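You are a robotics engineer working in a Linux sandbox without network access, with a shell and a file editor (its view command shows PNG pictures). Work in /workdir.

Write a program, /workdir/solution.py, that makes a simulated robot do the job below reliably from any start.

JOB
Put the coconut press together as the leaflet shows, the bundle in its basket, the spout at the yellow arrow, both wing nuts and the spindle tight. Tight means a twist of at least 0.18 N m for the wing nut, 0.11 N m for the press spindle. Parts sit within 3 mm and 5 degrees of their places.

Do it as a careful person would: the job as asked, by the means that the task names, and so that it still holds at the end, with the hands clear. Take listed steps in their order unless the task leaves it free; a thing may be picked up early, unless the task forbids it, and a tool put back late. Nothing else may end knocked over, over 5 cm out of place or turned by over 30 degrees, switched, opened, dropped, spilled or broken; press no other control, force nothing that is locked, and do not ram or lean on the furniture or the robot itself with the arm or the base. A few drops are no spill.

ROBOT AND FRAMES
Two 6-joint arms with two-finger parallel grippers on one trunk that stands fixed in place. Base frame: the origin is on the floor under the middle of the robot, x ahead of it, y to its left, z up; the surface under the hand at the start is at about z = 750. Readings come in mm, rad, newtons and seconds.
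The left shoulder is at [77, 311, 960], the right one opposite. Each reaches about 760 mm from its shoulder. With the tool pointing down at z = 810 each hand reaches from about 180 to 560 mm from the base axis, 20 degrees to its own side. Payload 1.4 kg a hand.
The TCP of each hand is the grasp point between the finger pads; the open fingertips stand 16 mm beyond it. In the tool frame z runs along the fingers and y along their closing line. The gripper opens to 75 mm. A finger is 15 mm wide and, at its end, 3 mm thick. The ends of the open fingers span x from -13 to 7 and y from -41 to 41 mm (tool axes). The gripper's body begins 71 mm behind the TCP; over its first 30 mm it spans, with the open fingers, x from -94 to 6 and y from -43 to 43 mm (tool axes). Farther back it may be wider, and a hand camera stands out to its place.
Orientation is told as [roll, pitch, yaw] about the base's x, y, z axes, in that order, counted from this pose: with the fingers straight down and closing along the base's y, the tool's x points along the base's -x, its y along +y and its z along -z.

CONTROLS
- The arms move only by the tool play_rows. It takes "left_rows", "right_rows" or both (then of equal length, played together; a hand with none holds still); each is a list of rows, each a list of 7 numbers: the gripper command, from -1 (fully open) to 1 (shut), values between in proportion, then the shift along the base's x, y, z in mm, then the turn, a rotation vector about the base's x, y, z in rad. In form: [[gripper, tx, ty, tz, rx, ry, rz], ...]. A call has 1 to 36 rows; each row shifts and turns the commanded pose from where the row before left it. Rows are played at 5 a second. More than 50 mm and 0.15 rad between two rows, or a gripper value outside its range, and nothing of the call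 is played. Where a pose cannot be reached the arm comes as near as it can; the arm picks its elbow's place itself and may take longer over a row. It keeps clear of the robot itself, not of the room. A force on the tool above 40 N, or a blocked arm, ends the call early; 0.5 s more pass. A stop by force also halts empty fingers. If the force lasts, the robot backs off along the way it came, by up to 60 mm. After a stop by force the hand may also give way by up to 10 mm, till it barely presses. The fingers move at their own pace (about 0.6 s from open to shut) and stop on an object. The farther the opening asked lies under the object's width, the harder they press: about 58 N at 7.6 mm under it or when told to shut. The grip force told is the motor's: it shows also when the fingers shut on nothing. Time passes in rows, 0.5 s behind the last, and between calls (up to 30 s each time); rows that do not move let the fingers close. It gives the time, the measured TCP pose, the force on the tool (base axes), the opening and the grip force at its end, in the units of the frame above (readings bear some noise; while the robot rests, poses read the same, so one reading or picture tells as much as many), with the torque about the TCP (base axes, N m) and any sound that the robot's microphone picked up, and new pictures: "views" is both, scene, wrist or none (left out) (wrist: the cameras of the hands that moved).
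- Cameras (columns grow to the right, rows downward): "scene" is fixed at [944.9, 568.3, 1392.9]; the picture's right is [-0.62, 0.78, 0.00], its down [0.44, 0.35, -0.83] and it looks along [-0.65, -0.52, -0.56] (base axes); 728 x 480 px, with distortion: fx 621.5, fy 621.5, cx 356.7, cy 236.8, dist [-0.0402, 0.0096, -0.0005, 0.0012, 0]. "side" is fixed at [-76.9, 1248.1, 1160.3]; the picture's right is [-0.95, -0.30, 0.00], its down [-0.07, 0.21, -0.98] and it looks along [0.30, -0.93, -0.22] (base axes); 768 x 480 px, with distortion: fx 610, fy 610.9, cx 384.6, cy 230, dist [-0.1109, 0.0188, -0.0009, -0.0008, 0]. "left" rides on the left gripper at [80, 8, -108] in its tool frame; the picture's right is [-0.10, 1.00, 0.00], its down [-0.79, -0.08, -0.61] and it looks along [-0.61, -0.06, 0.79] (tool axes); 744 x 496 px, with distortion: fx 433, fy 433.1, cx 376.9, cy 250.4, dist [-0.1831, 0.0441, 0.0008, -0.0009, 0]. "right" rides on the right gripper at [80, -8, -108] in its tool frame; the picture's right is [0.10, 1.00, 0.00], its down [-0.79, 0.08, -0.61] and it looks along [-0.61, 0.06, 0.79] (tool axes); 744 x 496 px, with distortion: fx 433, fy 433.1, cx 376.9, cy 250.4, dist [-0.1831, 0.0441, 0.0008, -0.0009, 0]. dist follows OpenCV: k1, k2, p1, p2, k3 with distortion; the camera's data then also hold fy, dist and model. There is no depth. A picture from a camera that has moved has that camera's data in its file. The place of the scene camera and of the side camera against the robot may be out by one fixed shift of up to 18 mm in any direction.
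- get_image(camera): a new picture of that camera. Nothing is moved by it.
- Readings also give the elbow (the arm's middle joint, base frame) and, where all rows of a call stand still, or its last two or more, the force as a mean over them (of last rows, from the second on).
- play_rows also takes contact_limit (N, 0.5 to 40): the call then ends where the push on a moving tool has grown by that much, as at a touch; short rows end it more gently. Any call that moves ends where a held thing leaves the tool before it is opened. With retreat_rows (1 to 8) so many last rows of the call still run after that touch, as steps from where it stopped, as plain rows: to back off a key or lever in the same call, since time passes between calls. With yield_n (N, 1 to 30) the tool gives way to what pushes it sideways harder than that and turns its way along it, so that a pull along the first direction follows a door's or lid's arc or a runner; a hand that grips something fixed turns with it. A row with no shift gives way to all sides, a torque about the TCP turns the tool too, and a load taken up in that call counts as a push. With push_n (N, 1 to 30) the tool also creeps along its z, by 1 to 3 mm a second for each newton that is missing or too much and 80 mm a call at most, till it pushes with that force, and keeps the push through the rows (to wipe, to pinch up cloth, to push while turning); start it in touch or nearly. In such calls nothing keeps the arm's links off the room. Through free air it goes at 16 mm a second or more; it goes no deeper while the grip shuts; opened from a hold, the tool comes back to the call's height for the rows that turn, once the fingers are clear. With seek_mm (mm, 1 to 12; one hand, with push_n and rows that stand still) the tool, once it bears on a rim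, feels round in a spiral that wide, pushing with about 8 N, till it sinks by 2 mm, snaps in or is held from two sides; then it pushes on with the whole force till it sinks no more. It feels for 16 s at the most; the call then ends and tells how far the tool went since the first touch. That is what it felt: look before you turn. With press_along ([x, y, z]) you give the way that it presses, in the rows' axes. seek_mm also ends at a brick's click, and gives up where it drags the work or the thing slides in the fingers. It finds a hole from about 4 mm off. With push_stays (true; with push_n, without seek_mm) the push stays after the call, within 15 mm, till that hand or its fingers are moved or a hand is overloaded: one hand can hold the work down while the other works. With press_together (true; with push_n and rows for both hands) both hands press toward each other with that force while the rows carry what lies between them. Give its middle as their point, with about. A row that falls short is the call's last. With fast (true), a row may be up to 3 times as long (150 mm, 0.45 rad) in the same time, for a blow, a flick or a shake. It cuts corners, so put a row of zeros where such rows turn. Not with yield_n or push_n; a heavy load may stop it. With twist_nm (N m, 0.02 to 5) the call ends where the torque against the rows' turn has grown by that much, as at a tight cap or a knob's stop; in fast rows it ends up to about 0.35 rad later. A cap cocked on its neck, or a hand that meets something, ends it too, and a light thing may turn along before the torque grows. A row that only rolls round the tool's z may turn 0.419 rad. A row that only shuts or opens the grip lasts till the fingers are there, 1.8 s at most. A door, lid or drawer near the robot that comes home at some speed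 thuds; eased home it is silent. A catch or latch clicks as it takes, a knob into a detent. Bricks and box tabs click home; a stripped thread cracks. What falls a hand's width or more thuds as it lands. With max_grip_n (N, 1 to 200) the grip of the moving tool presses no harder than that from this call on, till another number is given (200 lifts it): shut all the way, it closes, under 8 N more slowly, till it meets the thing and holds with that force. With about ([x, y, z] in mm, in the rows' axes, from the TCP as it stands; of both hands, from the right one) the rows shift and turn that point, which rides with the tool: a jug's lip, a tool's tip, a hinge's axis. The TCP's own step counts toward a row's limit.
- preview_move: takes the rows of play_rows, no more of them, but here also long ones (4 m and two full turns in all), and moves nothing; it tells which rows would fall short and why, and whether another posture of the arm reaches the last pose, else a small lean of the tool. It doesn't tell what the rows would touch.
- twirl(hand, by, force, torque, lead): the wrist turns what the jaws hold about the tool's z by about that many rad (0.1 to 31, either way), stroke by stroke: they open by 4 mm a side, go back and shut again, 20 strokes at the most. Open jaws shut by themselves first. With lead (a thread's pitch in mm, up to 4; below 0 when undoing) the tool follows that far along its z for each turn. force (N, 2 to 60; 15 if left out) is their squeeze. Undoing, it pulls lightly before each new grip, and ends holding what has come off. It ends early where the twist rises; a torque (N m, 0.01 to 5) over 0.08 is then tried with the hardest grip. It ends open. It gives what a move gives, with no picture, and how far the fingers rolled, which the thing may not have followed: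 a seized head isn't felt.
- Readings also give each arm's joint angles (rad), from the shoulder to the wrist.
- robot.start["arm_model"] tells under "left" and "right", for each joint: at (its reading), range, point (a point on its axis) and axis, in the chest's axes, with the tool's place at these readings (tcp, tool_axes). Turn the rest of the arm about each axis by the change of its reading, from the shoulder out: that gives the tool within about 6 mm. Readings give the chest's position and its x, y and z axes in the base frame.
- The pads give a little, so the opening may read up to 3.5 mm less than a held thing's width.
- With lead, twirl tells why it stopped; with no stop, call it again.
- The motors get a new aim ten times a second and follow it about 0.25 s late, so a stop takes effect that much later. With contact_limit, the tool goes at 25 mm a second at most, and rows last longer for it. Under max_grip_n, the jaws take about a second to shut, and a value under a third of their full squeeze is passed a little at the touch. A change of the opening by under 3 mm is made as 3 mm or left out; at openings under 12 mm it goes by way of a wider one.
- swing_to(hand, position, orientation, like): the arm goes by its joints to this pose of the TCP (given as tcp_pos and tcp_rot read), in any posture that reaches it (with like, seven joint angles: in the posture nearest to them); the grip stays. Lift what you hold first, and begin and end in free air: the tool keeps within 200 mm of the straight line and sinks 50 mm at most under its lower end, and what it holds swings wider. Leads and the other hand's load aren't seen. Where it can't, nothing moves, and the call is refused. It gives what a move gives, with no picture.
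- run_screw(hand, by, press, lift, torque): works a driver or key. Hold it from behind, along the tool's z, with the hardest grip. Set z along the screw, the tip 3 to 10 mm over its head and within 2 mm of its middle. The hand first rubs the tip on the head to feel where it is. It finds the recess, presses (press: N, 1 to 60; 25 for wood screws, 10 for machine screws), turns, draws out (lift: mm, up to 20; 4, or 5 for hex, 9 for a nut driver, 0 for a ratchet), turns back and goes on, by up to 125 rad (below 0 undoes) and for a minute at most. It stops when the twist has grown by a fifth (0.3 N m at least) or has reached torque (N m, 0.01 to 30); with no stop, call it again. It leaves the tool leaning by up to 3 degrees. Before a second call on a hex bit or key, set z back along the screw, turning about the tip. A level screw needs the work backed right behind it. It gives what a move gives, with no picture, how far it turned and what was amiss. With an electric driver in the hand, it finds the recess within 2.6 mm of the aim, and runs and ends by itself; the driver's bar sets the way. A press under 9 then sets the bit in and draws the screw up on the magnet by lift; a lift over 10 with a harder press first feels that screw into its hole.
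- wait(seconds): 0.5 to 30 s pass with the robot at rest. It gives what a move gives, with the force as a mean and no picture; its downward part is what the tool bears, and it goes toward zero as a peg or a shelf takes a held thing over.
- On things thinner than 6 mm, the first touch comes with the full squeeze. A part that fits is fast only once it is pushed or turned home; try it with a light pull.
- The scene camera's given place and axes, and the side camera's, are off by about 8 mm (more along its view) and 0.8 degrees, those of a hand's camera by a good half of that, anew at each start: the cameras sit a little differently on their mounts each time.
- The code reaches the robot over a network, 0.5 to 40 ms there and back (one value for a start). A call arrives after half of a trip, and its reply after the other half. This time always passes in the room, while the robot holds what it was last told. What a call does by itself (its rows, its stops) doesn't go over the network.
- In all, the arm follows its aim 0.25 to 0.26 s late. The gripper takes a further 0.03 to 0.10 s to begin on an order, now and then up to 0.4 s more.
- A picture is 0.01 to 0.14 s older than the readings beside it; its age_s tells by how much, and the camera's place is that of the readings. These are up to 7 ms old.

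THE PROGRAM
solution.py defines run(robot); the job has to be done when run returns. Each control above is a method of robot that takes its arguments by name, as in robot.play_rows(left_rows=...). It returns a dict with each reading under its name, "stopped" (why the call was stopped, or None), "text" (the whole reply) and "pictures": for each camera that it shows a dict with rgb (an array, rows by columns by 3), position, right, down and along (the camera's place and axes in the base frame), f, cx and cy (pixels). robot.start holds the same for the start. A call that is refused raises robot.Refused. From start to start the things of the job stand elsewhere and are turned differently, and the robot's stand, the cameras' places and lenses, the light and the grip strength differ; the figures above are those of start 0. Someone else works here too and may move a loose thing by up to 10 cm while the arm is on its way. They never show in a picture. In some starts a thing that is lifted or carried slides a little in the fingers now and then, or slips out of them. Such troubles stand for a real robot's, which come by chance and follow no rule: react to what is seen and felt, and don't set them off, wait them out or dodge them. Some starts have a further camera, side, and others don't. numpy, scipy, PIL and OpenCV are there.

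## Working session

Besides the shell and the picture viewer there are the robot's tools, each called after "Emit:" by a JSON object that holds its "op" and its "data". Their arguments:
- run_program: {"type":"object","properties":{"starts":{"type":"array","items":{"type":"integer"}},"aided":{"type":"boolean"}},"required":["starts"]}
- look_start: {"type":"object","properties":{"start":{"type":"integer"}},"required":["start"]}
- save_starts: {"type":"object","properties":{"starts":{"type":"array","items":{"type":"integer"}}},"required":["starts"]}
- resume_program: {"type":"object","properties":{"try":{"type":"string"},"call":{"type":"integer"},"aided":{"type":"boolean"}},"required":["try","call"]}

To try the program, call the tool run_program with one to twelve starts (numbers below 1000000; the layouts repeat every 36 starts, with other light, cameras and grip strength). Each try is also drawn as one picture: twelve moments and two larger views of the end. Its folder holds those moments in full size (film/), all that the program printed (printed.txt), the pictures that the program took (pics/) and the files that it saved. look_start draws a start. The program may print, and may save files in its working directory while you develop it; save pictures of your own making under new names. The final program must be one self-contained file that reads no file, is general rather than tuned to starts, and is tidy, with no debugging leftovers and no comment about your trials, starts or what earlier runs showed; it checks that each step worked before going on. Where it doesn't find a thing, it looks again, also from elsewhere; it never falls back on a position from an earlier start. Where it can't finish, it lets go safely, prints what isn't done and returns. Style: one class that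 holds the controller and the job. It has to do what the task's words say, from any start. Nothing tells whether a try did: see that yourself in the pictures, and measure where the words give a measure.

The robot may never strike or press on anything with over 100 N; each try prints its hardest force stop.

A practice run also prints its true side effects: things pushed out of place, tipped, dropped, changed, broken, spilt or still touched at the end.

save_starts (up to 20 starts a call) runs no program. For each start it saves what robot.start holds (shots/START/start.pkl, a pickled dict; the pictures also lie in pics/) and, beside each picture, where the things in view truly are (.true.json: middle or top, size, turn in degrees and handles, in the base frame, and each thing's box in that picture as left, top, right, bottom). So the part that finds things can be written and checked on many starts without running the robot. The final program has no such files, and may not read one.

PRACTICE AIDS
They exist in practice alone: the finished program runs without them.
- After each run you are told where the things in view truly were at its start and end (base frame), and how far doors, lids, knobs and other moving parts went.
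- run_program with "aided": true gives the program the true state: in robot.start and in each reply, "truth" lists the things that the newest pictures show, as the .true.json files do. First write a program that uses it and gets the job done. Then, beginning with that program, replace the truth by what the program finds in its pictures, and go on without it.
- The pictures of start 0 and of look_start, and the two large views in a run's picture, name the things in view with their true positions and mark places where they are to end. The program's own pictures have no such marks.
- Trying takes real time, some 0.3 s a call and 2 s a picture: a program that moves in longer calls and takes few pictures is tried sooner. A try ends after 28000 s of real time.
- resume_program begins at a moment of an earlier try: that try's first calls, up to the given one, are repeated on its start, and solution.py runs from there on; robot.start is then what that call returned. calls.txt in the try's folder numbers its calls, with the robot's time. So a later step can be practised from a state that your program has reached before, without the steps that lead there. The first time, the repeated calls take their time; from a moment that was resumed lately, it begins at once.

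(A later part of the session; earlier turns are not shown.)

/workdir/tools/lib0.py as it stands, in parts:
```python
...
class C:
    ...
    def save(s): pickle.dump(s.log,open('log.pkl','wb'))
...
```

View /workdir/runs/042_start152/film.png

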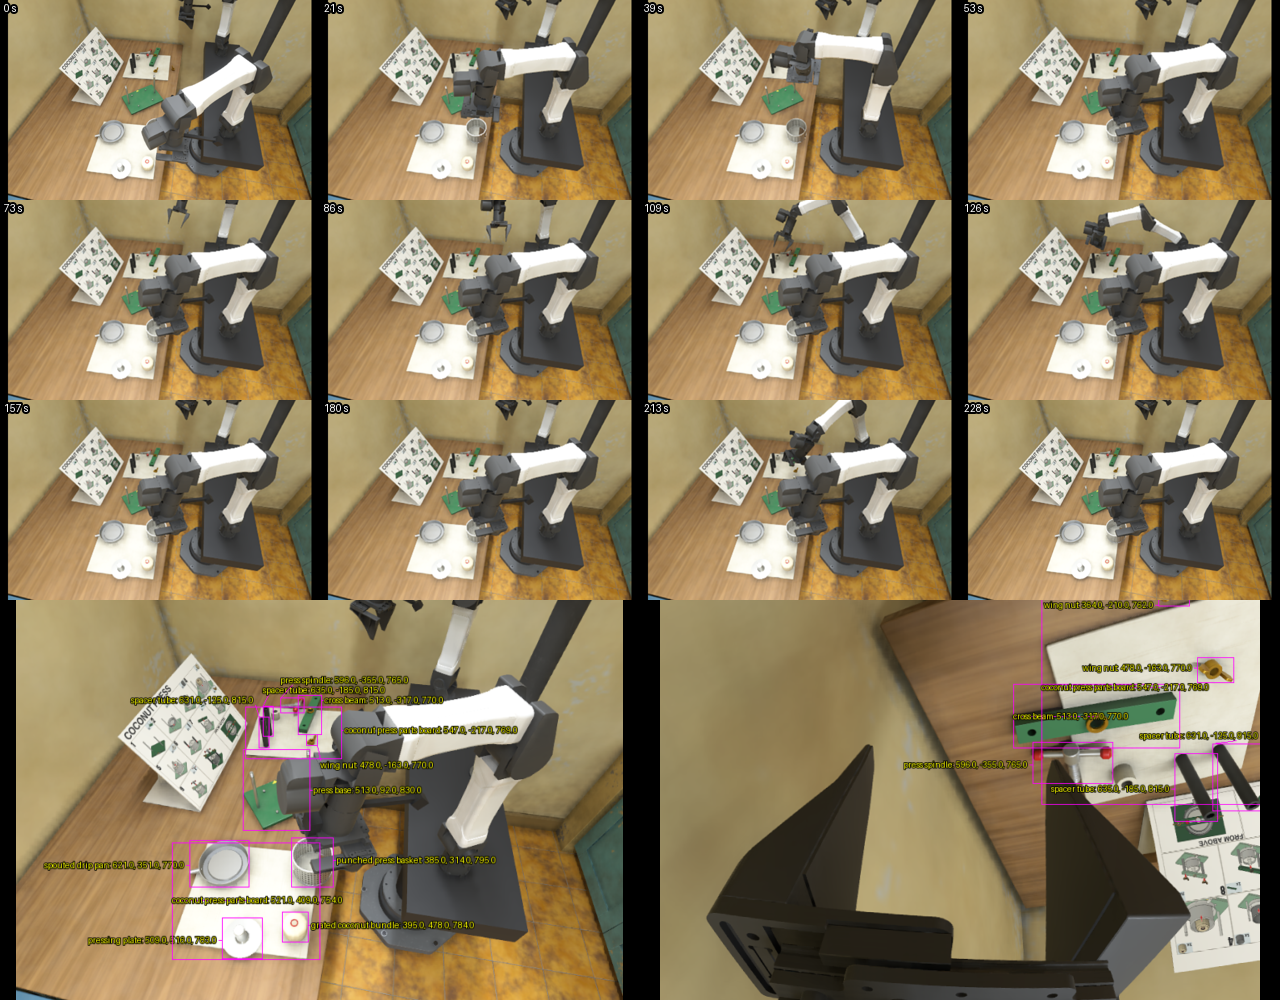

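```bash
cd /workdir; cat src/h_look.py
```

```text
    # ------------------------------------------------------------ looking

    def picture(self, arm):
        view = prepare(self.robot.get_image(camera=arm.name)['pictures'][arm.name], arm)
        if not arm.mounted and arm.load is None:
            self.find_mount(view)
        return view

    def find_mount(self, view):
        """Finds how a camera sits on its hand from the outlines of the fingers."""
        camera = view.arm.camera
        mount, rates = camera.T, np.eye(len(self.spread))[camera.slot]
        for reach in (None, None, 4):
            gone = step_between(camera.T, mount)
            fit = match_edges(view, finger_edges(view, mount, view.arm.opening), np.diag(sigmas(5.5, .006) ** 2),
                              -gone, reach)
            mount = nudged(mount, fit.step)
        if fit.match > .65:
            self.learn(rates, fit.information / 3, (fit.vector + fit.information @ gone) / 3,
                       np.diag(sigmas(.15, .001) ** 2))
            view.arm.mounted = True

    def blinds(self, arm, but=()):
        """All that may hide something from a hand's camera."""
        own = [(pose(6 * X), TRUNK)] + hand_bodies(self.place(arm), arm.opening)
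        return self.bodies(but) + self.arm_bodies(self.other(arm)) + own

    def track(self, view, thing, new=False):
        """Corrects the belief by a thing's edges. Tells whether it is there, or None if the picture cannot show it."""
        camera, T, body = self.place(view.arm.camera), self.place(thing), thing.shape
        rates = self.rates_against(thing, view.arm.camera)
        sight = (T - camera)[:3, 3]
        noise = body.rough ** 2 * block_diag(np.eye(3) + np.outer(sight, sight) * 2 / body.radius ** 2,
                                             np.eye(3) * 2 / body.radius ** 2)
        spread = rates @ self.spread @ rates.T + noise
        scope = FIRST_SCOPE if new else spread + np.diag(sigmas(1.2, .5 / body.radius) ** 2)
        blinds = self.blinds(view.arm, [thing])
        fit = fit_shape(view, camera, T, body, scope, blinds) if norm(sight) < 650 else None
        if fit is None or (fit.margin < 0 and fit.shown < .6):
            return None
        if fit.margin < 0:
            thing.credit -= .35 * fit.shown * (thing.parent is None)
            return False
        step = step_between(T, fit.T)
        if step @ np.linalg.solve(np.eye(6) + fit.information @ spread, fit.information @ step) > 30:
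            expected = fit_shape(view, camera, T, body, spread / 9, blinds)
            if expected and expected.match > .82 * fit.match:
                fit, noise = expected, 4 * noise
            elif thing.seated or (fit.shown < 1 and not new):
                return None
            else:
                self.doubt(thing, norm(step[:3]), norm(step[3:]))
        self.learn(rates, fit.information, fit.vector, noise)
        thing.credit = min(1., thing.credit + 2 * fit.shown * fit.margin)
        thing.last = carry(self.place(thing), body.middle)
        return True

    def refit(self, view, thing, guesses, deviations, least):
        """Tries these poses for a thing and moves it to the one that matches best; tells whether any matches."""
        before, best, found = thing.T, least, thing.T
        for count, guess in enumerate(guesses):
            thing.T = guess
            fit = fit_shape(view, self.place(view.arm.camera), self.place(thing), thing.shape,
                            np.diag(deviations ** 2) * (1 + count % 3), self.blinds(view.arm, [thing]))
            if fit and fit.margin * fit.shown > best + .05 * (count > 0):
                best, found = fit.margin * fit.shown, inverse(self.place(thing.parent)) @ fit.T
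            if best > least + .2:
                break
        step = step_between(before, found) * thing.shape.freedom
        thing.T = nudged(before, step) if norm(step[:3]) > 3 or norm(step[3:]) > .1 else before
        return best > least

    def find_heading(self, view, thing):
        """Turns a thing about its axis to where the picture shows its telltale, if that is not where it was."""
        camera, T, body = self.place(view.arm.camera), self.place(thing), thing.shape
        scope, blinds = np.diag(sigmas(2, .02) ** 2), self.blinds(view.arm, [thing])
        scope[3:, 3:] += np.outer(T[:3, 2], T[:3, 2]) * .1 ** 2
        best, heading = .45, 0.
        for angle in circle(24)[:24 // body.ways]:
            fit = fit_shape(view, camera, T @ about_z(angle), body, scope, blinds)
            merit = fit.telltale if fit and fit.match > body.match else 0
            if angle == 0 and fit and fit.match > body.match:
                merit = .25 + max(merit, np.mean([*fit.votes[fit.edges.telltale]] + [.5] * 10))
            if merit > best:
                best, heading = merit, yaw_of(inverse(T) @ fit.T)
            if angle == 0 and merit > .6:
                break
        if abs(heading) > .03:
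            thing.T = thing.T @ about_z(heading)
            self.doubt(thing, 0, min(abs(heading), .15) * np.abs(thing.T[:3, 2]))

    def look(self, arm, things, turned=None):
        """Takes a picture with a hand's camera and tells for each of the things whether it is where it should be."""
        view = self.picture(arm)
        if turned and turned.shape.ways:
            self.find_heading(view, turned)
        return [self.track(view, thing) for thing in things]

    def look_at(self, arm, thing, **options):
        """Like look, for one thing that may have shifted a little; its neighbours tell where the camera is."""
        self.doubt(thing, 3, .05)
        neighbours = [other for other in self.known([thing]) if other.parent is not thing]
        return self.look(arm, neighbours + [thing], **options)[-1]

    def viewpoint(self, arm, points, away, but=(), bonus=lambda rays: -rays[:, 2], shun=()):
        """A posture from which the hand's camera sees the points from about that far, or None."""
        points, mount = np.reshape(points, (-1, 3)), arm.camera.T
        axes = Rotation.random(9000, self.dice).as_matrix()
        rays = axes @ mount[:3, :3] @ unit(np.array([0, -.27, 1]))
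        ranges = away * self.dice.uniform(.9, 1.5, len(axes)) ** 2
        eyes = points.mean(0) - ranges[:, None] * rays
        q = self.posture_for(arm, pose(eyes - axes @ mount[:3, 3], axes))
        merit = bonus(rays) - np.abs(np.log(ranges / away)) - .12 * norm(q - arm.q, axis=1) - .2 * axes[:, 2, 2]
        fit = np.flatnonzero((leeway(q) > .1) & (np.abs(q[:, 4] - np.pi / 2) < .9) & (rays[:, 2] < 0))
        fit = fit[np.argsort(-merit[fit])][:400]
        bodies = self.obstacles(arm) + list(shun)
        fit = fit[self.room(arm, q[fit], bodies) > 25] if len(fit) else fit
        for point in points:
            toward = eyes[fit] - point
            merit[fit] -= 2 / len(points) * (cast(self.obstacles(arm, but), point, unit(toward))[0] < ranges[fit])
        return q[fit[np.argmax(merit[fit])]] if len(fit) else None

    def nearer_arm(self, point):
        """The empty hand that is nearer to a point."""
        return min(self.arms, key=lambda arm: (arm.load is not None, norm(point - shoulder(arm.side))))

    def propped(self, body, T, eye):
        """If a body would be inside known things at this pose: the lowest pose on them that looks much the same."""
        middle, others = carry(T, body.middle), self.bodies()
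        if clearance(others, carry(T, body.skin)) > -4:
            return []
        middles = middle + np.outer(np.linspace(0, 60, 1500), unit(eye - middle))
        poses = pose(middles) @ spun(self.dice.normal(size=middles.shape) * [.3, .3, 0]) @ pose(-middle) @ T
        skins = carry(poses, body.skin)
        return poses[(clearance(others, skins) > -2) & (skins[..., 2].min(1) > TABLE)][:1]

    def scan(self, arm):
        """Takes a picture and searches it for the things that are not known."""
        view = self.picture(arm)
        for thing in self.known():
            self.track(view, thing)
        camera = self.place(arm.camera)
        blinds = self.blinds(arm, [thing for thing in self.known() if thing.shape.level == TABLE])
        maps, sightings = chart(view, camera, blinds), []
        shot = Record(arm=arm, picture=view.picture, reply=self.reply, camera=camera)
        for body in {id(thing.shape): thing.shape for thing in self.things.values() if thing.credit <= 0}.values():
            guesses = [(T, merit) for level, merit in search(view, camera, maps, body, self.dice) if merit > .4
                       for T in (level, *self.propped(body, level, camera[:3, 3]))]
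            for T, merit in guesses:
                fit = fit_shape(view, camera, T, body, FIRST_SCOPE, blinds)
                if fit and fit.margin > 0 and (fit.telltale > .22 or not body.marked):
                    merit += fit.margin * min(fit.shown, .8 * fit.edges.weight.sum() / body.radius)
                    merit -= .1 * has_fallen(body, T) + .05 * max(fit.surprise - 2, 0)
                    sightings.append(Record(shot=shot, shape=body, T=T, middle=carry(T, body.middle), merit=merit))
        return sightings

    def recall(self, shot):
        """Goes back to the readings of an earlier picture, and gives that picture."""
        self.read(shot.reply)
        return prepare(shot.picture, shot.arm)

    def is_vacant(self, thing, T):
        """Whether the thing could be at this pose: within the arms' range, and not inside something else."""
        body, middle = thing.shape, carry(T, thing.shape.middle)
        others = [(self.place(other), other.shape) for other in self.known([thing]) if other.parent is not thing
                  and other.parent not in self.arms and (other.shape.level == TABLE) == (body.level == TABLE)]
        return (min(norm((middle - shoulder(side))[:2]) for side in (1, -1)) < 760
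                and clearance([(B, b) for B, b in self.bounds if b is SURROUNDINGS], middle[None]) > 0
                and clearance(others, carry(T, body.skin)) > -6
                and all(norm((carry(B, b.middle) - middle)[:2]) > .7 * (b.half[1] + body.half[1]) for B, b in others))

    def identify(self, sightings, things, least):
        """Takes for each unknown thing the best sighting that the other pictures bear out."""
        now, shots = self.reply, {id(sighting.shot): sighting.shot for sighting in sightings}

        def support(one):
            return one.merit + .2 * max([0] + [other.merit for other in sightings if other.shape is one.shape
                                               and other.shot is not one.shot and norm(other.middle - one.middle) < 20])

        for one, thing in product(sorted(sightings, key=support, reverse=True), things):
            if one.shape is thing.shape and thing.credit <= 0 and support(one) >= least:
                view, last = self.recall(one.shot), thing.last
                change = self.place(view.arm.camera) @ inverse(one.shot.camera)
                T = nudged(one.T, FLAT * step_between(one.T, change @ one.T))
                if self.is_vacant(thing, T):
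                    self.assume(thing, T, sigmas([40, 40, 4], [.12, .12, .3]) * thing.shape.freedom + sigmas(.1, .001))
                    thing.credit = .5 if self.track(view, thing, new=True) else 0.
                    for shot in shots.values():
                        if thing.credit > 0 and shot is not one.shot:
                            self.track(self.recall(shot), thing)
                    thing.last = thing.last if thing.credit > 0 else last
                one.merit = -1
        self.read(now)

    def find_press(self):
        """Searches for the base about where it was, as the parts on it hide too much for a search at large."""
        for _ in range(8):
            spot = self.place(self.base)[:3, 3] + self.dice.normal(size=3) * 30
            arm = self.nearer_arm(spot)
            self.go_and_see(arm, spot, 330, self.press_parts())
            view, steps = self.picture(arm), self.dice.normal(size=(40, 6)) * np.linspace(0, sigmas(50, .4) * FLAT, 40)
            if self.refit(view, self.base, nudged(self.base.T, steps), sigmas([9, 9, 2], [.01, .01, .08]), .15):
                self.doubt(self.base, 10, .1)
                self.base.credit = .5 if self.track(view, self.base) else 0.
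            if self.base.credit > 0:
                return

    def find(self, thing):
        """Searches for a thing that is not known: where it was last, round about, and all over the bench."""
        sightings = []
        if thing is self.base and thing.credit <= 0 and len(self.press_parts()) > 1:
            self.find_press()
        for count in range(24):
            if thing.credit > 0:
                return
            spot = carry(self.bench, self.dice.uniform(-1, 1, 3) * [160, 520, 0])
            if thing.last is not None and (count < 6 or count % 3 == 0):
                spot[:2] = thing.last[:2] + self.dice.normal(size=2) * min(25 * count, 120)
            arm = self.nearer_arm(spot)
            if self.go_and_see(arm, spot + 20 * Z, 300):
                sightings += self.scan(arm)
                self.identify(sightings, self.things.values(), max(.5, .8 - .05 * count))
        if thing.credit <= 0:
            raise RuntimeError(f'the {thing.name} is nowhere to be seen')

    def survey(self):
        """Looks over the whole bench from above with both hands, and finds all that is on it."""
        sightings = []
        for arm in self.arms:
            self.park(arm)
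        for arm in self.arms:
            for q in (PARKED, *SURVEY):
                self.travel(arm, q)
                sightings += self.scan(arm)
            self.park(arm)
        boards = [thing for thing in self.things.values() if thing.shape is TRAY]
        self.identify(sightings, [self.base] + boards, .6)
        for board in boards:
            self.find(board)
        right, left = sorted((self.place(board)[:3, 3] for board in boards), key=lambda point: point[1])
        self.bench = pose((left + right) / 2, turn(turn_onto(Y, unit(left - right)) * Z))
        self.bounds = [(self.bench, SURROUNDINGS)]
        self.identify(sightings, self.things.values(), .58)
        for thing in self.things.values():
            if thing.credit < 1 and thing.shape is not SOCKET:
                self.inspect(thing)
        self.bounds += [(self.place(thing), PEG) for thing in self.known() if thing.shape is TUBE]

    def go_and_see(self, arm, point, away, but=()):
        """Brings an empty hand's camera to where it sees a point; tells whether there is such a place."""
        self.park(self.other(arm))
        q = self.viewpoint(arm, point, away, but)
        if q is not None:
            arm.grip = 75.
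            self.travel(arm, q)
        return q is not None

    def inspect(self, thing):
        """Takes a close look at a thing; one that is not where it was is searched for."""
        for _ in range(9):
            self.find(thing)
            middle = carry(self.place(thing), thing.shape.middle)
            arm = self.nearer_arm(middle)
            self.go_and_see(arm, middle, 170 + thing.shape.radius, [thing])
            there = self.look_at(arm, thing, turned=thing)
            if there:
                return
            if there is not None:
                self.lose(thing)
        raise RuntimeError(f'the {thing.name} cannot be made out')
```

```bash
cd /workdir; cat src/e_search.py src/f_belief.py; ls tools
```

```text
# ---------------------------------------------------------------- searching a picture for a thing

PAINTS = np.array(['black', 'brass', 'green', 'pale', 'red', 'shade', 'steel'])
SIGHTS = unit(thinned(unit(np.mgrid[-9:9:18j, -9:9:18j, -9:9:18j].reshape(3, -1).T), .27))


def poise(body, T):
    """The cosine of the angle by which a body is tipped from the way it usually rests."""
    return T[..., 2, :3] @ body.rests[0, 2, :3]


def has_fallen(body, T):
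    return poise(body, T) < .7


def sketches_of(body, view):
    """The edge points of a body as seen from each of the SIGHTS."""
    if body.sketches is None:
        found = []
        for sight in SIGHTS:
            camera = pose(body.middle + 420 * sight, turn(turn_onto(Z, -sight)))
            edges = visible_edges(view, camera, np.eye(4), body)
            shares = np.cumsum(edges.weight / edges.weight.sum() + .25 * edges.telltale / (edges.telltale.sum() + 3))
            edges = subset(edges, np.searchsorted(shares, (np.arange(56) + .5) / 56 * shares[-1]))
            found.append((edges.world, edges.tangents, np.searchsorted(PAINTS, edges.paint)))
        body.sketches = Record(**dict(zip(('points', 'tangents', 'paint'), map(np.array, zip(*found)))))
    return body.sketches


def chart(view, camera, blinds):
    """Maps of a picture: the distance to an edge of each of 8 directions, the borders of each paint, what is free."""
    dx, dy = (d - .55 * d.mean(-1, keepdims=True) for d in (view.dx, view.dy))
    doubled = cv2.GaussianBlur(np.stack([(dx * dx - dy * dy).sum(-1), 2 * (dx * dy).sum(-1)], -1), (0, 0), .7) @ [1, 1j]
    slope = 100 * np.sqrt(doubled) / (1.2 + view.rgb.mean(-1) / 70)
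    edges = cv2.Canny(slope.real.astype(np.int16), slope.imag.astype(np.int16), 70, 140, L2gradient=True) > 0
    gaps = [cv2.distanceTransform(np.uint8(~(edges & (np.abs(wrapped(np.angle(doubled) - angle)) < .65))),
                                  cv2.DIST_L2, 3) for angle in circle(8)]
    around = np.ones((7, 7))
    borders = [cv2.dilate(cv2.dilate(share, around) * (1 - .8 * cv2.erode(share, around) * (share.min() < 1)), around)
               for share in (np.float32(paint_share(paint, view.rgb)) for paint in PAINTS)]
    grid = np.stack(np.meshgrid(*(np.arange(1.5, size, 4) for size in view.size)), -1)
    eye, rays = camera[:3, 3], to_rays(view.lens, grid.reshape(-1, 2)) @ camera[:3, :3].T
    ranges = (TABLE - eye[2]) / np.minimum(rays[:, 2], -.01)
    free = (cast(blinds, eye, rays)[0] > ranges) & (ranges < 700)
    free = cv2.resize(np.uint8(free.reshape(grid.shape[:2])), tuple(view.size), interpolation=cv2.INTER_NEAREST)
    free = cv2.erode(free, around, borderValue=0) > 0
    return Record(gaps=np.array(gaps), borders=np.array(borders), free=free, spots=np.argwhere(edges & free))


def search(view, camera, maps, body, dice, count=12000):
    """The likeliest poses of a body at rest on the bench: throws that put one of its edge points on an edge of
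    the picture, of which the best are improved by trial."""
    sketches, eye = sketches_of(body, view), camera[:3, 3]

    def sketch(T, toward_eye):
        return subset(sketches, (np.einsum('nij,ni->nj', T[:, :3, :3], toward_eye) @ SIGHTS.T).argmax(1))

    def merit(T, width):
        edges, seen = sketch(T, eye - carry(T, [body.middle])[:, 0]), inverse(camera) @ T
        points, tangents = carry(seen, edges.points), edges.tangents @ np.swapaxes(seen[:, :3, :3], 1, 2)
        x, y = np.moveaxis(np.clip(to_pixels(view.lens, points) + .5, 0, view.size - 1).astype(int), -1, 0)
        heading = tangents * points[..., 2:] - points * tangents[..., 2:]
        way = np.round(np.arctan2(heading[..., 1], heading[..., 0]) * 8 / np.pi).astype(int)
        along, across = (1 / (1 + (maps.gaps[(way + k) % 8, y, x] / width) ** 2) for k in (4, 0))
        votes = (along - .35 * across) * (.1 + maps.borders[edges.paint, y, x])
        return np.where(maps.free[y, x], votes, .2).mean(1) - .08 * has_fallen(body, T)

    def throws(paint, count):
        odds = maps.borders[paint][tuple(maps.spots.T)].astype(float) ** 3 + 1e-9
        rays = to_rays(view.lens, dice.choice(maps.spots, count, p=odds / odds.sum())[:, ::-1]) @ camera[:3, :3].T
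        rests = body.rests[dice.integers(len(body.rests), size=count) * dice.integers(2, size=count)]
        T = about_z(dice.uniform(0, 2 * np.pi, count)) @ rests
        edges = sketch(T, -rays)
        chosen = ((edges.paint == paint) + dice.random(edges.paint.shape)).argmax(1)
        points = carry(T, edges.points[np.arange(count), chosen, None])[:, 0]
        ranges = (body.level + points[:, 2] - eye[2]) / rays[:, 2]
        return pose(eye + ranges[:, None] * rays - points) @ T

    def best(T, width, spacing, most):
        merits = np.concatenate([merit(some, width) for some in np.array_split(T, len(T) // 1500 + 1)])
        order = np.argsort(-merits)
        marks = np.hstack([carry(T[order], [body.middle])[:, 0] / spacing, 1.2 * T[order, 2, :3]])
        return T[order[np.sort(np.unique(np.round(marks), axis=0, return_index=True)[1])[:most]]]

    if len(maps.spots) == 0:
        return []
    paints, least = np.unique(sketches.paint), 1.2 + body.radius / 70
    T = best(np.vstack([throws(paint, count // len(paints)) for paint in paints]), 2.5 * least, 12, 30)
    for size in (3, 2, 1.3, .8):
        shifts = dice.normal(size=(60, len(T), 3)) * size * least * (np.arange(60) > 0)[:, None, None]
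        yaws = shifts[..., 2] * 1.5 / body.radius
        yaws[36:], shifts[36:] = yaws[36:] / 3 + circle(24)[:, None], shifts[36:] / 3
        pivots = np.where(T[:, 2, 2:3] > .9, T[:, :3, 3], carry(T, [body.middle])[:, 0])
        trials = pose(pivots + shifts * [1, 1, 0]) @ about_z(yaws) @ pose(-pivots) @ T
        merits = merit(trials.reshape(-1, 4, 4), least * max(1, .6 * size)).reshape(60, -1)
        T = trials[merits.argmax(0), np.arange(len(T))]
    T = best(T, least, 20, 6)
    return zip(T, merit(T, least))


# ---------------------------------------------------------------- the job

def sigmas(shift, rotation):
    return np.r_[np.broadcast_to(shift, 3), np.broadcast_to(rotation, 3)]


# An arm's faults: offsets of its joints, their sag per N m, a fixed shift of the tool, and slack that comes and goes.
USUAL_FAULTS = np.array([[0, 0, -20, 0, 0, 0], [0, .8, 4, 5, 4, 0], [0] * 6, [0] * 6]) / 1000
FAULT_SPREAD = np.array([[.006, .008, .025, .05, .04, .04], [0, .0006, .002, .003, .003, 0], sigmas(15, .002),
                         sigmas(.7, .003)])
FIRST_SCOPE = np.diag(sigmas([4, 4, 8], .09) ** 2)
PARKED = np.array([-.45, 0., 1.55, 1.4, np.pi / 2, 0.])
SURVEY = between([[-.3, .05, 1.55, 1.42, 1.55, 1.3], [-.15, .05, 1.55, 1.42, 1.05, 1.5], [.3, .15, 1.5, 1.4, .92, 1.8]],
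                 np.linspace(0, 2, 5))
SLANTS = sorted(np.array(list(product(np.arange(-3, 4) * .15, [0], np.arange(-3, 4) * .25))), key=norm)
APPROACH, LIFT, STROKE_LIFT, RELEASE, SCREWING_REACH = 42., 36., 14., 66., 560.


class PressJob:
    """Puts the press together.

    One Kalman filter holds the poses of all things, the mounts of the hand cameras and the faults of the arms;
    every picture corrects it. A step that has to be begun again raises InterruptedError, and one that cannot be
    done raises RuntimeError."""

    def __init__(self, robot):
        self.robot, self.dice = robot, np.random.default_rng(1)
        self.spread, self.frames = np.zeros((0, 0)), []
        self.arms = self.left, self.right = self.add_arm('left', 1), self.add_arm('right', -1)
        self.things = {name: self.add_frame(name, np.eye(4), np.zeros(6), None, shape=body, credit=0., last=None,
                                            seated=False) for name, body in THINGS.items()}
        self.base, self.bench, self.bounds = self.things['base'], pose([410, 0, TABLE]), [(np.eye(4), UNSURVEYED)]
        self.read(robot.start)
        for arm in self.arms:
            self.learn(self.rates(arm)[:3], np.eye(3) / 30, (arm.told - self.place(arm))[:3, 3] / 30)

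    # ------------------------------------------------------------ what the robot believes

    def add_unknowns(self, deviations):
        self.spread = block_diag(self.spread, np.diag(np.ravel(deviations) ** 2))
        return slice(len(self.spread) - np.size(deviations), len(self.spread))

    def add_frame(self, name, T, deviations, parent, **more):
        self.frames.append(Record(name=name, T=T, parent=parent, slot=self.add_unknowns(deviations), **more))
        return self.frames[-1]

    def add_arm(self, name, side):
        tool = told_tool(self.robot.start, name)
        arm = Record(name=name, side=side, q=posture(side, tool), aim=posture(side, tool), grip=75., load=None,
                     faults=USUAL_FAULTS.copy(), slot=self.add_unknowns(FAULT_SPREAD), mounted=False, tints=[])
        mount = inverse(tool) @ told_pose(self.robot.start['pictures'][name])
        arm.camera = self.add_frame(name + ' camera', mount, sigmas(5.5, .006), arm)
        return arm

    def read(self, reply):
        """Takes in the readings of a reply; the farther an arm has moved, the less is known of its slack."""
        for arm in self.arms:
            arm.told, arm.opening = told_tool(reply, arm.name), reply[arm.name + '_grip_width']
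            arm.q, before = posture(arm.side, arm.told), arm.q
            arm.motions, arm.weight = arm_statics(arm.side, arm.q)
            kept, slack = np.exp(-norm(arm.q - before)), slice(arm.slot.stop - 6, arm.slot.stop)
            arm.faults[3] *= kept
            self.spread[slack] *= kept
            self.spread[:, slack] *= kept
            self.spread[slack, slack] += np.diag(FAULT_SPREAD[3] ** 2) * (1 - kept ** 2)
        self.reply = reply

    def place(self, frame):
        """The pose of a thing, a camera or an arm's tool in the robot's base frame."""
        if frame is None:
            return np.eye(4)
        if frame in self.arms:
            return self.links_at(frame, frame.q)[-1]
        return self.place(frame.parent) @ frame.T

    def links_at(self, arm, q):
        """Where the links and the tool truly are at these joint readings."""
        offsets, sag, shift, slack = arm.faults
        T = np.array(link_poses(arm.side, q + offsets + sag * arm.weight))
        return pose(T[..., :3, 3] + (shift + slack)[:3], turn((shift + slack)[3:]) @ T[..., :3, :3])

    def posture_for(self, arm, T):
        """The joint readings at which the tool truly has these poses."""
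        offsets, sag, shift, slack = arm.faults
        q = posture(arm.side, pose(T[..., :3, 3] - (shift + slack)[:3], turn(-(shift + slack)[3:]) @ T[..., :3, :3]))
        q, near = q - offsets, leeway(q) > -.15
        q[near] -= sag * arm_statics(arm.side, q[near])[1]
        return q

    def rates(self, frame):
        """How a frame's pose changes with each unknown."""
        rates = np.zeros((6, len(self.spread)))
        if frame in self.arms:
            rates[:, frame.slot] = np.hstack([frame.motions.T, frame.motions.T * frame.weight, np.eye(6), np.eye(6)])
        elif frame is not None:
            axes = self.place(frame.parent)[:3, :3]
            rates = lever(axes @ frame.T[:3, 3]) @ self.rates(frame.parent)
            rates[:, frame.slot] = block_diag(axes, axes)
        return rates

    def rates_against(self, frame, other):
        return self.rates(frame) - lever((self.place(frame) - self.place(other))[:3, 3]) @ self.rates(other)

    def learn(self, rates, information, vector, noise=0.):
        """The filter's update by a measurement that is given in information form."""
        shared = self.spread @ rates.T
        gain = shared @ inverse(np.eye(len(rates)) + information @ (rates @ shared + noise))
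        change = gain @ vector
        self.spread -= gain @ information @ shared.T
        self.spread = (self.spread + self.spread.T) / 2
        for frame in self.frames:
            frame.T = nudged(frame.T, change[frame.slot])
        for arm in self.arms:
            arm.faults += change[arm.slot].reshape(4, 6)

    def doubt(self, thing, shift, rotation):
        """Allows for a move of about this size that was not seen."""
        self.spread[thing.slot, thing.slot] += np.diag(sigmas(shift, rotation) ** 2 * thing.shape.freedom)

    def attach(self, thing, parent):
        """From now on the thing rides on this frame: an arm, the base or, with None, the table."""
        back = inverse(self.place(parent))
        change = np.eye(len(self.spread))
        change[thing.slot] = block_diag(back[:3, :3], back[:3, :3]) @ self.rates_against(thing, parent)
        self.spread = change @ self.spread @ change.T
        thing.T, thing.parent = back @ self.place(thing), parent
        for arm in self.arms:
            arm.load = thing if arm is parent else None if arm.load is thing else arm.load

    def assume(self, thing, T, deviations, parent=None):
        """Forgets what was known of a thing and starts anew from this pose."""
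        self.attach(thing, parent)
        self.spread[thing.slot], self.spread[:, thing.slot] = 0, 0
        self.spread[thing.slot, thing.slot] = np.diag(deviations ** 2)
        thing.T, thing.credit = T, max(thing.credit, .2)

    def lose(self, thing):
        self.attach(thing, None)
        thing.credit, thing.last = 0., carry(self.place(thing), thing.shape.middle)

    def known(self, but=()):
        return [thing for thing in self.things.values() if thing.credit > 0 and thing not in but]

    def bodies(self, but=()):
        return [(np.eye(4), TRUNK)] + [(self.place(thing), thing.shape) for thing in self.known(but)]

    def arm_bodies(self, arm):
        *links, tool = self.links_at(arm, arm.q)
        return [(links[i], body) for i, body in LINK_SHAPES.items()] + hand_bodies(tool, arm.opening) + [(tool, CAMERA)]

    def other(self, arm):
        return self.left if arm is self.right else self.right
G.pkl
V.pkl
V5.pkl
aid.py
ba.pkl
ba.py
basefit.py
bc.py
bc2.py
bc3.py
build.py
bund.py
bv.py
col.py
col2.py
crop
crops.py
dec.py
dev.py
drop.py
e1.py
e10.py
e11.py
e12.py
e13.py
e2.py
e3.py
e4.py
e5.py
e6.py
e7.py
e8.py
e9.py
ed.py
env.py
fing.py
fs.py
fs2.py
full.py
kin.py
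kinfit.py
lg
lib0.py
mock.py
models.py
mont.py
mount.pkl
mt.py
rep.py
replay.py
rs
rt.py
sc
si
slips
stands.py
surv.py
sv.py
t.py
t2.py
t3.py
tint.py
truth.py
vw
```

```bash
cd /workdir; cat src/b_edges.py; cat tools/build.py tools/surv.py tools/replay.py tools/mock.py
```

```text
# ---------------------------------------------------------------- matching edges in pictures

def ramp(value, low, high):
    return np.clip((value - low) / (high - low), 0, 1)


def paint_share(paint, rgb):
    """How much (0 to 1) the colours look like a paint."""
    r, g, b = np.moveaxis(np.log(rgb + 8), -1, 0)
    if paint == 'green':
        return ramp(g - r, .03, .22)
    if paint == 'brass':
        return ramp(g - b - 1.3 * np.abs(r - g), .15, .42)
    if paint == 'red':
        return ramp(r - g - 1.2 * np.abs(g - b), .12, .45)
    if paint == 'black':
        return ramp(-np.maximum(r, g), -5., -4.55) * ramp(-np.abs(r - g + .05), -.27, -.18)
    if paint == 'pale':
        return ramp(-np.abs(r - g), -.175, -.1) * ramp(g, 4.2, 4.7)
    return np.ones(r.shape)


def prepare(picture, arm):
    """A picture of a hand's camera with its lens and its colour gradients; whitish things set the colour balance."""
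    rgb = cv2.GaussianBlur(np.asarray(picture['rgb'], np.float32), (0, 0), .7)
    colours = rgb[::8, ::8].reshape(-1, 3) + 1
    red, green, blue = colours[colours.sum(1) >= np.percentile(colours.sum(1), 85)].T
    if np.median(blue / green) > .78:
        arm.tints.append(np.median(red / green) / 1.025)
    rgb[..., 0] /= np.median(arm.tints or [1.])
    return Record(picture=picture, arm=arm, rgb=rgb, lens=lens_of(picture), size=np.array(rgb.shape[1::-1]),
                  dx=cv2.Sobel(rgb, -1, 1, 0, scale=1 / 8), dy=cv2.Sobel(rgb, -1, 0, 1, scale=1 / 8))


def in_picture(view, pixels, margin=3):
    return ((pixels > margin) & (pixels < view.size - 1 - margin)).all(-1)


def project_edges(view, camera, T, points, tangents):
    """Pixels and normals of edge points, and how far they move along these per step of their pose T."""
    world = carry(T, points)
    local = carry(inverse(camera), world)
    pixels = to_pixels(view.lens, local)
    rates = (to_pixels(view.lens, local[:, None] + .05 * camera[:3, :3]) - pixels[:, None]) / .05
    heading = np.einsum('ni,nij->nj', tangents @ T[:3, :3].T, rates)
    normals = unit(heading[:, ::-1] * [1, -1])
    pull = np.einsum('nij,nj->ni', rates, normals)
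    return Record(world=world, tangents=tangents, pixels=pixels, normals=normals, length=norm(heading, axis=1),
                  rates=np.hstack([pull, np.cross(world - T[:3, 3], pull)]))


def subset(record, chosen):
    return Record(**{name: value[chosen] for name, value in vars(record).items()})


def edge_candidates(view, edges, reach):
    """For each edge point, the offsets along its normal at which the picture has a fitting edge, and their worth."""
    steps = np.arange(-reach - 2, reach + 3)
    spots = edges.pixels[:, None] + steps[:, None] * edges.normals[:, None]
    aside = 1.5 * edges.normals[:, None, ::-1] * [1, -1]
    dx, dy = ((sample(d, spots) + sample(d, spots + aside) + sample(d, spots - aside)) / 3 for d in (view.dx, view.dy))
    nx, ny = edges.normals.T[:, :, None, None]
    rgb = sample(view.rgb, spots)
    rise = dx * nx + dy * ny
    size, skew = (norm(d - .55 * d.mean(-1, keepdims=True), axis=-1) for d in (rise, dx * ny - dy * nx))
    clean = np.maximum(size - skew, 0)
    worth = clean ** 2 / (clean ** 2 + (1.2 + rgb.mean(-1) / 70) ** 2)
    for paint in set(edges.paint) - {'steel'}:
        rows = edges.paint == paint
        if paint in ('shade', 'black'):
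            worth[rows] *= np.where(rise[rows].sum(-1) > 0, 1, .1)
        if paint != 'shade':
            share = paint_share(paint, rgb[rows])
            inside = np.maximum(np.roll(share, 2, 1), np.roll(share, 3, 1))
            outside = np.minimum(np.roll(share, -2, 1), np.roll(share, -3, 1))
            worth[rows] *= (.15 + .85 * inside) * (1 - (.3 if paint == 'black' else .7) * outside)
    left, middle, right = size[:, 1:-3], size[:, 2:-2], size[:, 3:-1]
    worth = worth[:, 2:-2] * ((middle > left) & (middle >= right))
    worth *= np.minimum(1, 1.6 * middle / (cv2.dilate(size, np.ones((1, 9)))[:, 2:-2] + 1e-6))
    offsets = steps[2:-2] + np.clip((right - left) / np.maximum(4 * middle - 2 * left - 2 * right, 1e-6), -.5, .5)
    best = np.argsort(-worth, axis=1)[:, :3 + reach // 6]
    return np.take_along_axis(offsets, best, 1), np.take_along_axis(worth, best, 1)


DICE = np.random.default_rng(0).normal(size=(1200, 7)) * (np.arange(1200) > 0)[:, None]


def match_edges(view, edges, spread, mean=np.zeros(6), reach=None):
    """The step of a pose (a priori mean, with covariance spread) that lays its edges on those of the picture.

    A seventh unknown lets outlines look a little fatter or thinner than they are."""
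    values, vectors = np.linalg.eigh(spread)
    root = vectors * np.sqrt(np.maximum(values, 1e-12))
    rates = np.hstack([edges.rates @ root, .2 * edges.outline[:, None]])
    shift = edges.rates @ mean
    blur = np.percentile(norm(rates, axis=1), 80)
    start = np.r_[np.linalg.solve(root, -mean), 0]
    wide = reach is None
    offsets, worth = edge_candidates(view, edges, int(np.clip(3 * blur + 3, 4, 60)) if wide else reach)
    offsets = offsets - shift[:, None]
    weight = edges.weight * min(1, 60 / edges.weight.sum())

    def nearest(guesses, width):
        miss = offsets - (guesses @ rates.T)[..., None]
        vote = worth * np.exp(-.5 * np.minimum((miss / width) ** 2, 50))
        pick = vote.argmax(-1)[..., None]
        return np.take_along_axis(miss, pick, -1)[..., 0], np.take_along_axis(vote, pick, -1)[..., 0]

    def refine(guesses, first_width):
        for width in np.r_[first_width, np.geomspace(first_width, .8, 8)]:
            miss, vote = nearest(guesses, width)
            pull = vote * weight * edges.trust / (.55 * width) ** 2
            normal = np.swapaxes(pull[..., None] * rates, 1, 2) @ rates + np.eye(7)
            guesses = guesses + np.linalg.solve(normal, ((pull * miss) @ rates - guesses)[..., None])[..., 0]
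        best = np.argmax(nearest(guesses, 1.2)[1] @ weight - .12 * (guesses ** 2).sum(1))
        return guesses[best], normal[best]

    guess, scatter = start, 1.2 * np.eye(7)
    for _ in range(2 if wide and blur > .8 else 0):
        width = max(1.5, .2 * np.percentile(norm(rates @ scatter, axis=1), 80))
        throws = guess + DICE @ scatter.T
        grid = np.arange(-64, 65)
        table = (worth[..., None] * np.exp(-.5 * np.minimum(((offsets[..., None] - grid) / width) ** 2, 50))).max(1)
        cells = np.clip(np.round(throws @ rates.T), -64, 64).astype(int) + 64
        merit = table[np.arange(len(table)), cells] @ weight - .12 * (throws ** 2).sum(1)
        guess, normal = refine(np.vstack([guess, throws[np.argsort(-merit)[:14]]]), width)
        scatter = np.linalg.cholesky(np.linalg.inv(.5 * np.eye(7) + normal / 200))
    guess = refine(guess[None], 1.5)[0]
    miss, vote = (a[0] for a in nearest(guess[None], 1.))
    step = mean + root @ guess[:6]
    full = np.hstack([edges.rates, rates[:, 6:]])
    pull = vote * weight * edges.trust / .45 ** 2
    normal = full.T @ (pull[:, None] * full)
    vector = full.T @ (pull * (miss + full @ np.r_[step, guess[6]]))
    fat = normal[:6, 6] / (normal[6, 6] + 1)
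    return Record(step=step, match=vote @ weight / weight.sum(), votes=vote, misses=miss,
                  surprise=norm(guess), information=normal[:6, :6] - np.outer(fat, normal[6, :6]),
                  vector=vector[:6] - fat * vector[6])


def visible_edges(view, camera, T, body, others=(), most=400):
    """The edge points of a body that the camera should see; the normals of outline points point outward."""
    eye = camera[:3, 3]
    scale = norm(carry(T, body.middle) - eye) / view.lens[0]
    pieces = [contour(solid, carry(inverse(T), eye), max(3.5 * scale, 1.2)) for solid in body.solids]
    points, tangents = (np.concatenate(part) for part in zip(*pieces))
    edges = project_edges(view, camera, T, points, tangents)
    counts = [len(piece[0]) for piece in pieces]
    for name in ('paint', 'rounding', 'telltale'):
        setattr(edges, name, np.repeat([getattr(solid, name, False) for solid in body.solids], counts))
    share = np.cumsum(np.minimum(edges.length * scale, 1))
    edges = subset(edges, in_picture(view, edges.pixels) & (np.diff(np.floor(share), prepend=-1) > 0))
    away = norm(edges.world - eye, axis=1)
    aside = edges.rates[:, :3] / np.maximum(norm(edges.rates[:, :3], axis=1, keepdims=True) ** 2, 1e-9)
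    rays = unit(np.vstack([edges.world + k * aside for k in (0, 1, -1)]) - eye)
    ranges, paints = (a.reshape(3, -1) for a in cast([(T, body), *others], eye, rays))
    behind = ranges - away
    edges.outline = (behind[1:].max(0) > 4 + 6 * scale) * 1.
    side = np.where(behind[1] >= behind[2], 1., -1.)
    own = paints == edges.paint
    side = np.where((edges.outline == 0) & (own[1] != own[2]), np.where(own[2], 1., -1.), side)
    shaded = np.zeros(paints.shape, bool)
    if 'green' in edges.paint:
        above = carry(inverse(T), eye + np.minimum(ranges, 1e4).reshape(-1, 1) * rays + .1 * Z)
        clear = np.min([distance(solid, above) for solid in body.solids if solid.paint == 'green'], 0)
        shaded = (paints == 'green') & (clear.reshape(3, -1) < .05)
        side = np.where((edges.outline == 0) & own[1] & own[2] & (shaded[1] != shaded[2]), 2. * shaded[2] - 1, side)
    edges.normals, edges.rates = edges.normals * side[:, None], edges.rates * side[:, None]
    inset = edges.outline * edges.rounding * (np.abs(unit(aside) @ T[:3, :3]).sum(1) - 1)
    edges.pixels = edges.pixels - (inset * norm(edges.rates[:, :3], axis=1))[:, None] * edges.normals
    distinct = np.where(side > 0, paints[1], paints[2]) != edges.paint
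    wall = np.where(side > 0, shaded[2], shaded[1]) & (edges.paint == 'green')
    glare = (edges.paint == 'brass') & (rays[:len(away), 2] < -.93)
    edges.paint = np.where(wall, 'shade', np.where(distinct & ~glare, edges.paint, 'steel'))
    edges.trust = np.where(wall, .15, np.where(edges.outline > 0, 1., .4))
    edges.weight = np.select([wall, distinct, edges.outline > 0], [.4, 1., .7], body.creases)
    seen = np.flatnonzero((behind[0] > -.6) & (behind[1:].min(0) > -4 - 6 * scale) & (edges.weight > 0))
    return subset(edges, seen[np.unique(np.linspace(0, len(seen) - 1, min(most, len(seen))).astype(int))])


def fit_shape(view, camera, T, body, spread, others=()):
    """The pose near T at which a body's edges lie on those of the picture; None if too little of it is in view.

    Its margin is positive if enough edges of every direction have been found."""
    found, reach, fit = T, None, None
    for _ in range(4):
        edges = visible_edges(view, camera, found, body, others)
        if len(edges.weight) < 25:
            return None
        fit = match_edges(view, edges, spread, step_between(found, T), reach)
        fit.vector = fit.vector + fit.information @ step_between(T, found)
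        fit.T, fit.edges = nudged(found, fit.step), edges
        moved = np.abs(edges.rates @ fit.step).max()
        if moved < 1.5:
            break
        found, reach = fit.T, None if moved > 8 else 4
    fit.telltale = fit.votes[edges.telltale].sum() / (edges.telltale.sum() + 3)
    fit.shown = min(1., edges.weight.sum() / 50)
    facing = edges.weight * (about_z(circle(12)[:6])[:, :2, 0] @ edges.normals.T) ** 4
    weakest = np.min((facing @ fit.votes + 3 * fit.match) / (facing.sum(1) + 3))
    fit.margin = min(fit.match, 2 * weakest) - body.match - .25 * (1 - fit.shown)
    return fit
import glob,sys
s=''.join(open(f).read() for f in sorted(glob.glob('/workdir/src/[a-z]_*.py')))
for f in sys.argv[1:]: s+='\n'+open('/workdir/tools/'+f+'.py').read()
open('/workdir/solution.py','w').write(s);compile(s,'solution.py','exec');print(s.count('\n'),'lines')
def main(j): j.survey()
from env import *
import os
D='/workdir/tmp/'+os.environ.get('WD','w0');os.makedirs(D,exist_ok=True);os.chdir(D);import env;exec(open('/workdir/tools/dev.py').read(),vars(env));from env import *
KEY={'press base':'base','spouted drip pan':'pan','punched press basket':'basket','grated coconut bundle':'bundle','pressing plate':'plate','spacer tube':'tube','cross beam':'beam','wing nut':'nut','press spindle':'spindle','coconut press parts board':'board'}
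def reply_of(st):
    o={}
    for n,a in st['arms'].items():
        o[n+'_tcp_pos']=a['told'][:3,3];o[n+'_tcp_rot']=Rotation.from_matrix(a['told'][:3,:3]@DOWN).as_euler('xyz');o[n+'_grip_width']=a['opening']
    return o
class Fake:
    Refused=Exception
    def __init__(s,k): s.start=truth.start(k%36)
    def get_image(s,camera): s.o={'pictures':{camera:s.pic},'text':''};return s.o
def frames(d,j):
    for f in sorted(glob.glob(d+'/s0*.pkl')):
        st=pickle.load(open(f,'rb'));pic,h=st['more'];pic=dict(pic,rgb=cv2.imdecode(pic['rgb'],1)[...,::-1])
        j.read(reply_of(st));j.robot.pic=pic;yield int(f[-8:-4]),getattr(j,h)
def nearest(s,name,T,body):
    L=[t for t in truth.things(s%36) if KEY.get(t['name'])==name.split()[-1]]
    if not L: return 999,0
    t=min(L,key=lambda t:norm((carry(T,body.middle)-t['centre'])[:2]))
    dy=np.degrees(wrapped((yaw_of(T)-np.radians(t['yaw']+90*('board' in name)))*body.ways))/max(1,body.ways)
    return norm((carry(T,body.middle)-t['centre'])[:2]),dy
from replay import *
class Ideal:
    class Refused(Exception): pass
    def __init__(s,k): s.start=truth.start(k%36);s.T={h:told_tool(s.start,h) for h in('left','right')};s.o={h:75 for h in s.T};s.t=0;s.width=0
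    def play_rows(s,fast=False,**k):
        for h in s.T:
            for r in k.get(h+'_rows',[]):
                r=np.array(r);assert norm(r[1:4])<=50*(1+2*fast) and norm(r[4:])<=.15*(1+2*fast),r
                s.T[h]=nudged(s.T[h],r[1:]);s.o[h]=(1-r[0])*37.5 or s.width;s.t+=.2
        s.t+=.5;o=dict(t=s.t,text='',stopped=None)
        for h,T in s.T.items(): o.update({h+'_tcp_pos':T[:3,3],h+'_tcp_rot':Rotation.from_matrix(T[:3,:3]@DOWN).as_euler('xyz'),h+'_grip_width':s.o[h],h+'_ft_force':[0,0,0],h+'_wrist_torque':[0,0,.5]})
        return o
class Mock(Dev):
    def picture(s,arm): s.robot.r.t+=.3;s.pics+=1;return Record(arm=arm)
    def track(s,*a,**k): return True
    def find_heading(s,*a): pass
    def check_load(s,arm): s.picture(arm)
    def lose(s,t): raise RuntimeError('lost '+t.name)
    def survey(s): pass
    def dump(s,*a): pass
    def take(s,arm,t,g): s.robot.r.width=g.width;return super().take(arm,t,g)
    def regrip(s,arm,t,g): s.robot.r.width=g.width;s.strokes[-1]+=1;return super().regrip(arm,t,g)
    def do_step(s,st): s.step=st;s.strokes+=[0]*(st.torque>0);super().do_step(st)
    def plan_grip(s,t,*a):
        p=super().plan_grip(t,*a)
        if p is None: return p
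        s.notes+=(str(p.grip.slant) if norm(p.grip.slant) else '')+' %s:%s%.2f%s'%(t.name.split()[-1][:3],p.arm.name[0],p.merit,'' if p.stopover is None else '>');return p
    def let_go(s,arm,parent=None,**k):
        t=arm.load;super().let_go(arm,parent)
        if parent is s.base: t.T[2,3]=s.step.seats[0][2,3]+s.step.drop
        elif t is not s.base: t.T[2,3]+=3
    def drive(s,arm,*a,**k):
        r=super().drive(arm,*a,**k)
        return 'torque' if 'twist_nm' in k and s.things[s.step.name].T[2,3]<s.step.tight else r
import env;env.FRICTION*=0.01
if __name__=='__main__':
  for s in map(int,sys.argv[1:]):
    r=Ideal(s);j=J[0]=Mock(Spy(r));j.load('/workdir/tmp/belief%d.pkl'%s);j.notes='';j.strokes=[];j.pics=0;say('START',s);t0=time.time()
    for a in j.arms: r.T[a.name]=a.told;a.aim=a.q.copy();a.grip=75.
    j.read(r.play_rows())
    try: j.run()
    except Exception: print(traceback.format_exc()[-700:])
    print(s,'t%.0f cpu%.0f pics%d'%(r.t,time.time()-t0,j.pics),j.notes,j.strokes,flush=True)
```

```bash
cd /workdir; python3 - <<'E'
from PIL import Image, ImageDraw
import glob
f=sorted(glob.glob('runs/042_start152/pics/*_left.png'))
W,H=372,248
out=Image.new('RGB',(W*5,H*((len(f)+4)//5)))
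for i,x in enumerate(f):
    im=Image.open(x).convert('RGB').resize((W,H)); ImageDraw.Draw(im).text((4,4),x[-12:],fill='red')
    out.paste(im,((i%5)*W,(i//5)*H))
out.save('tmp/s152_left.png')
E
```

```text
(no output)
```

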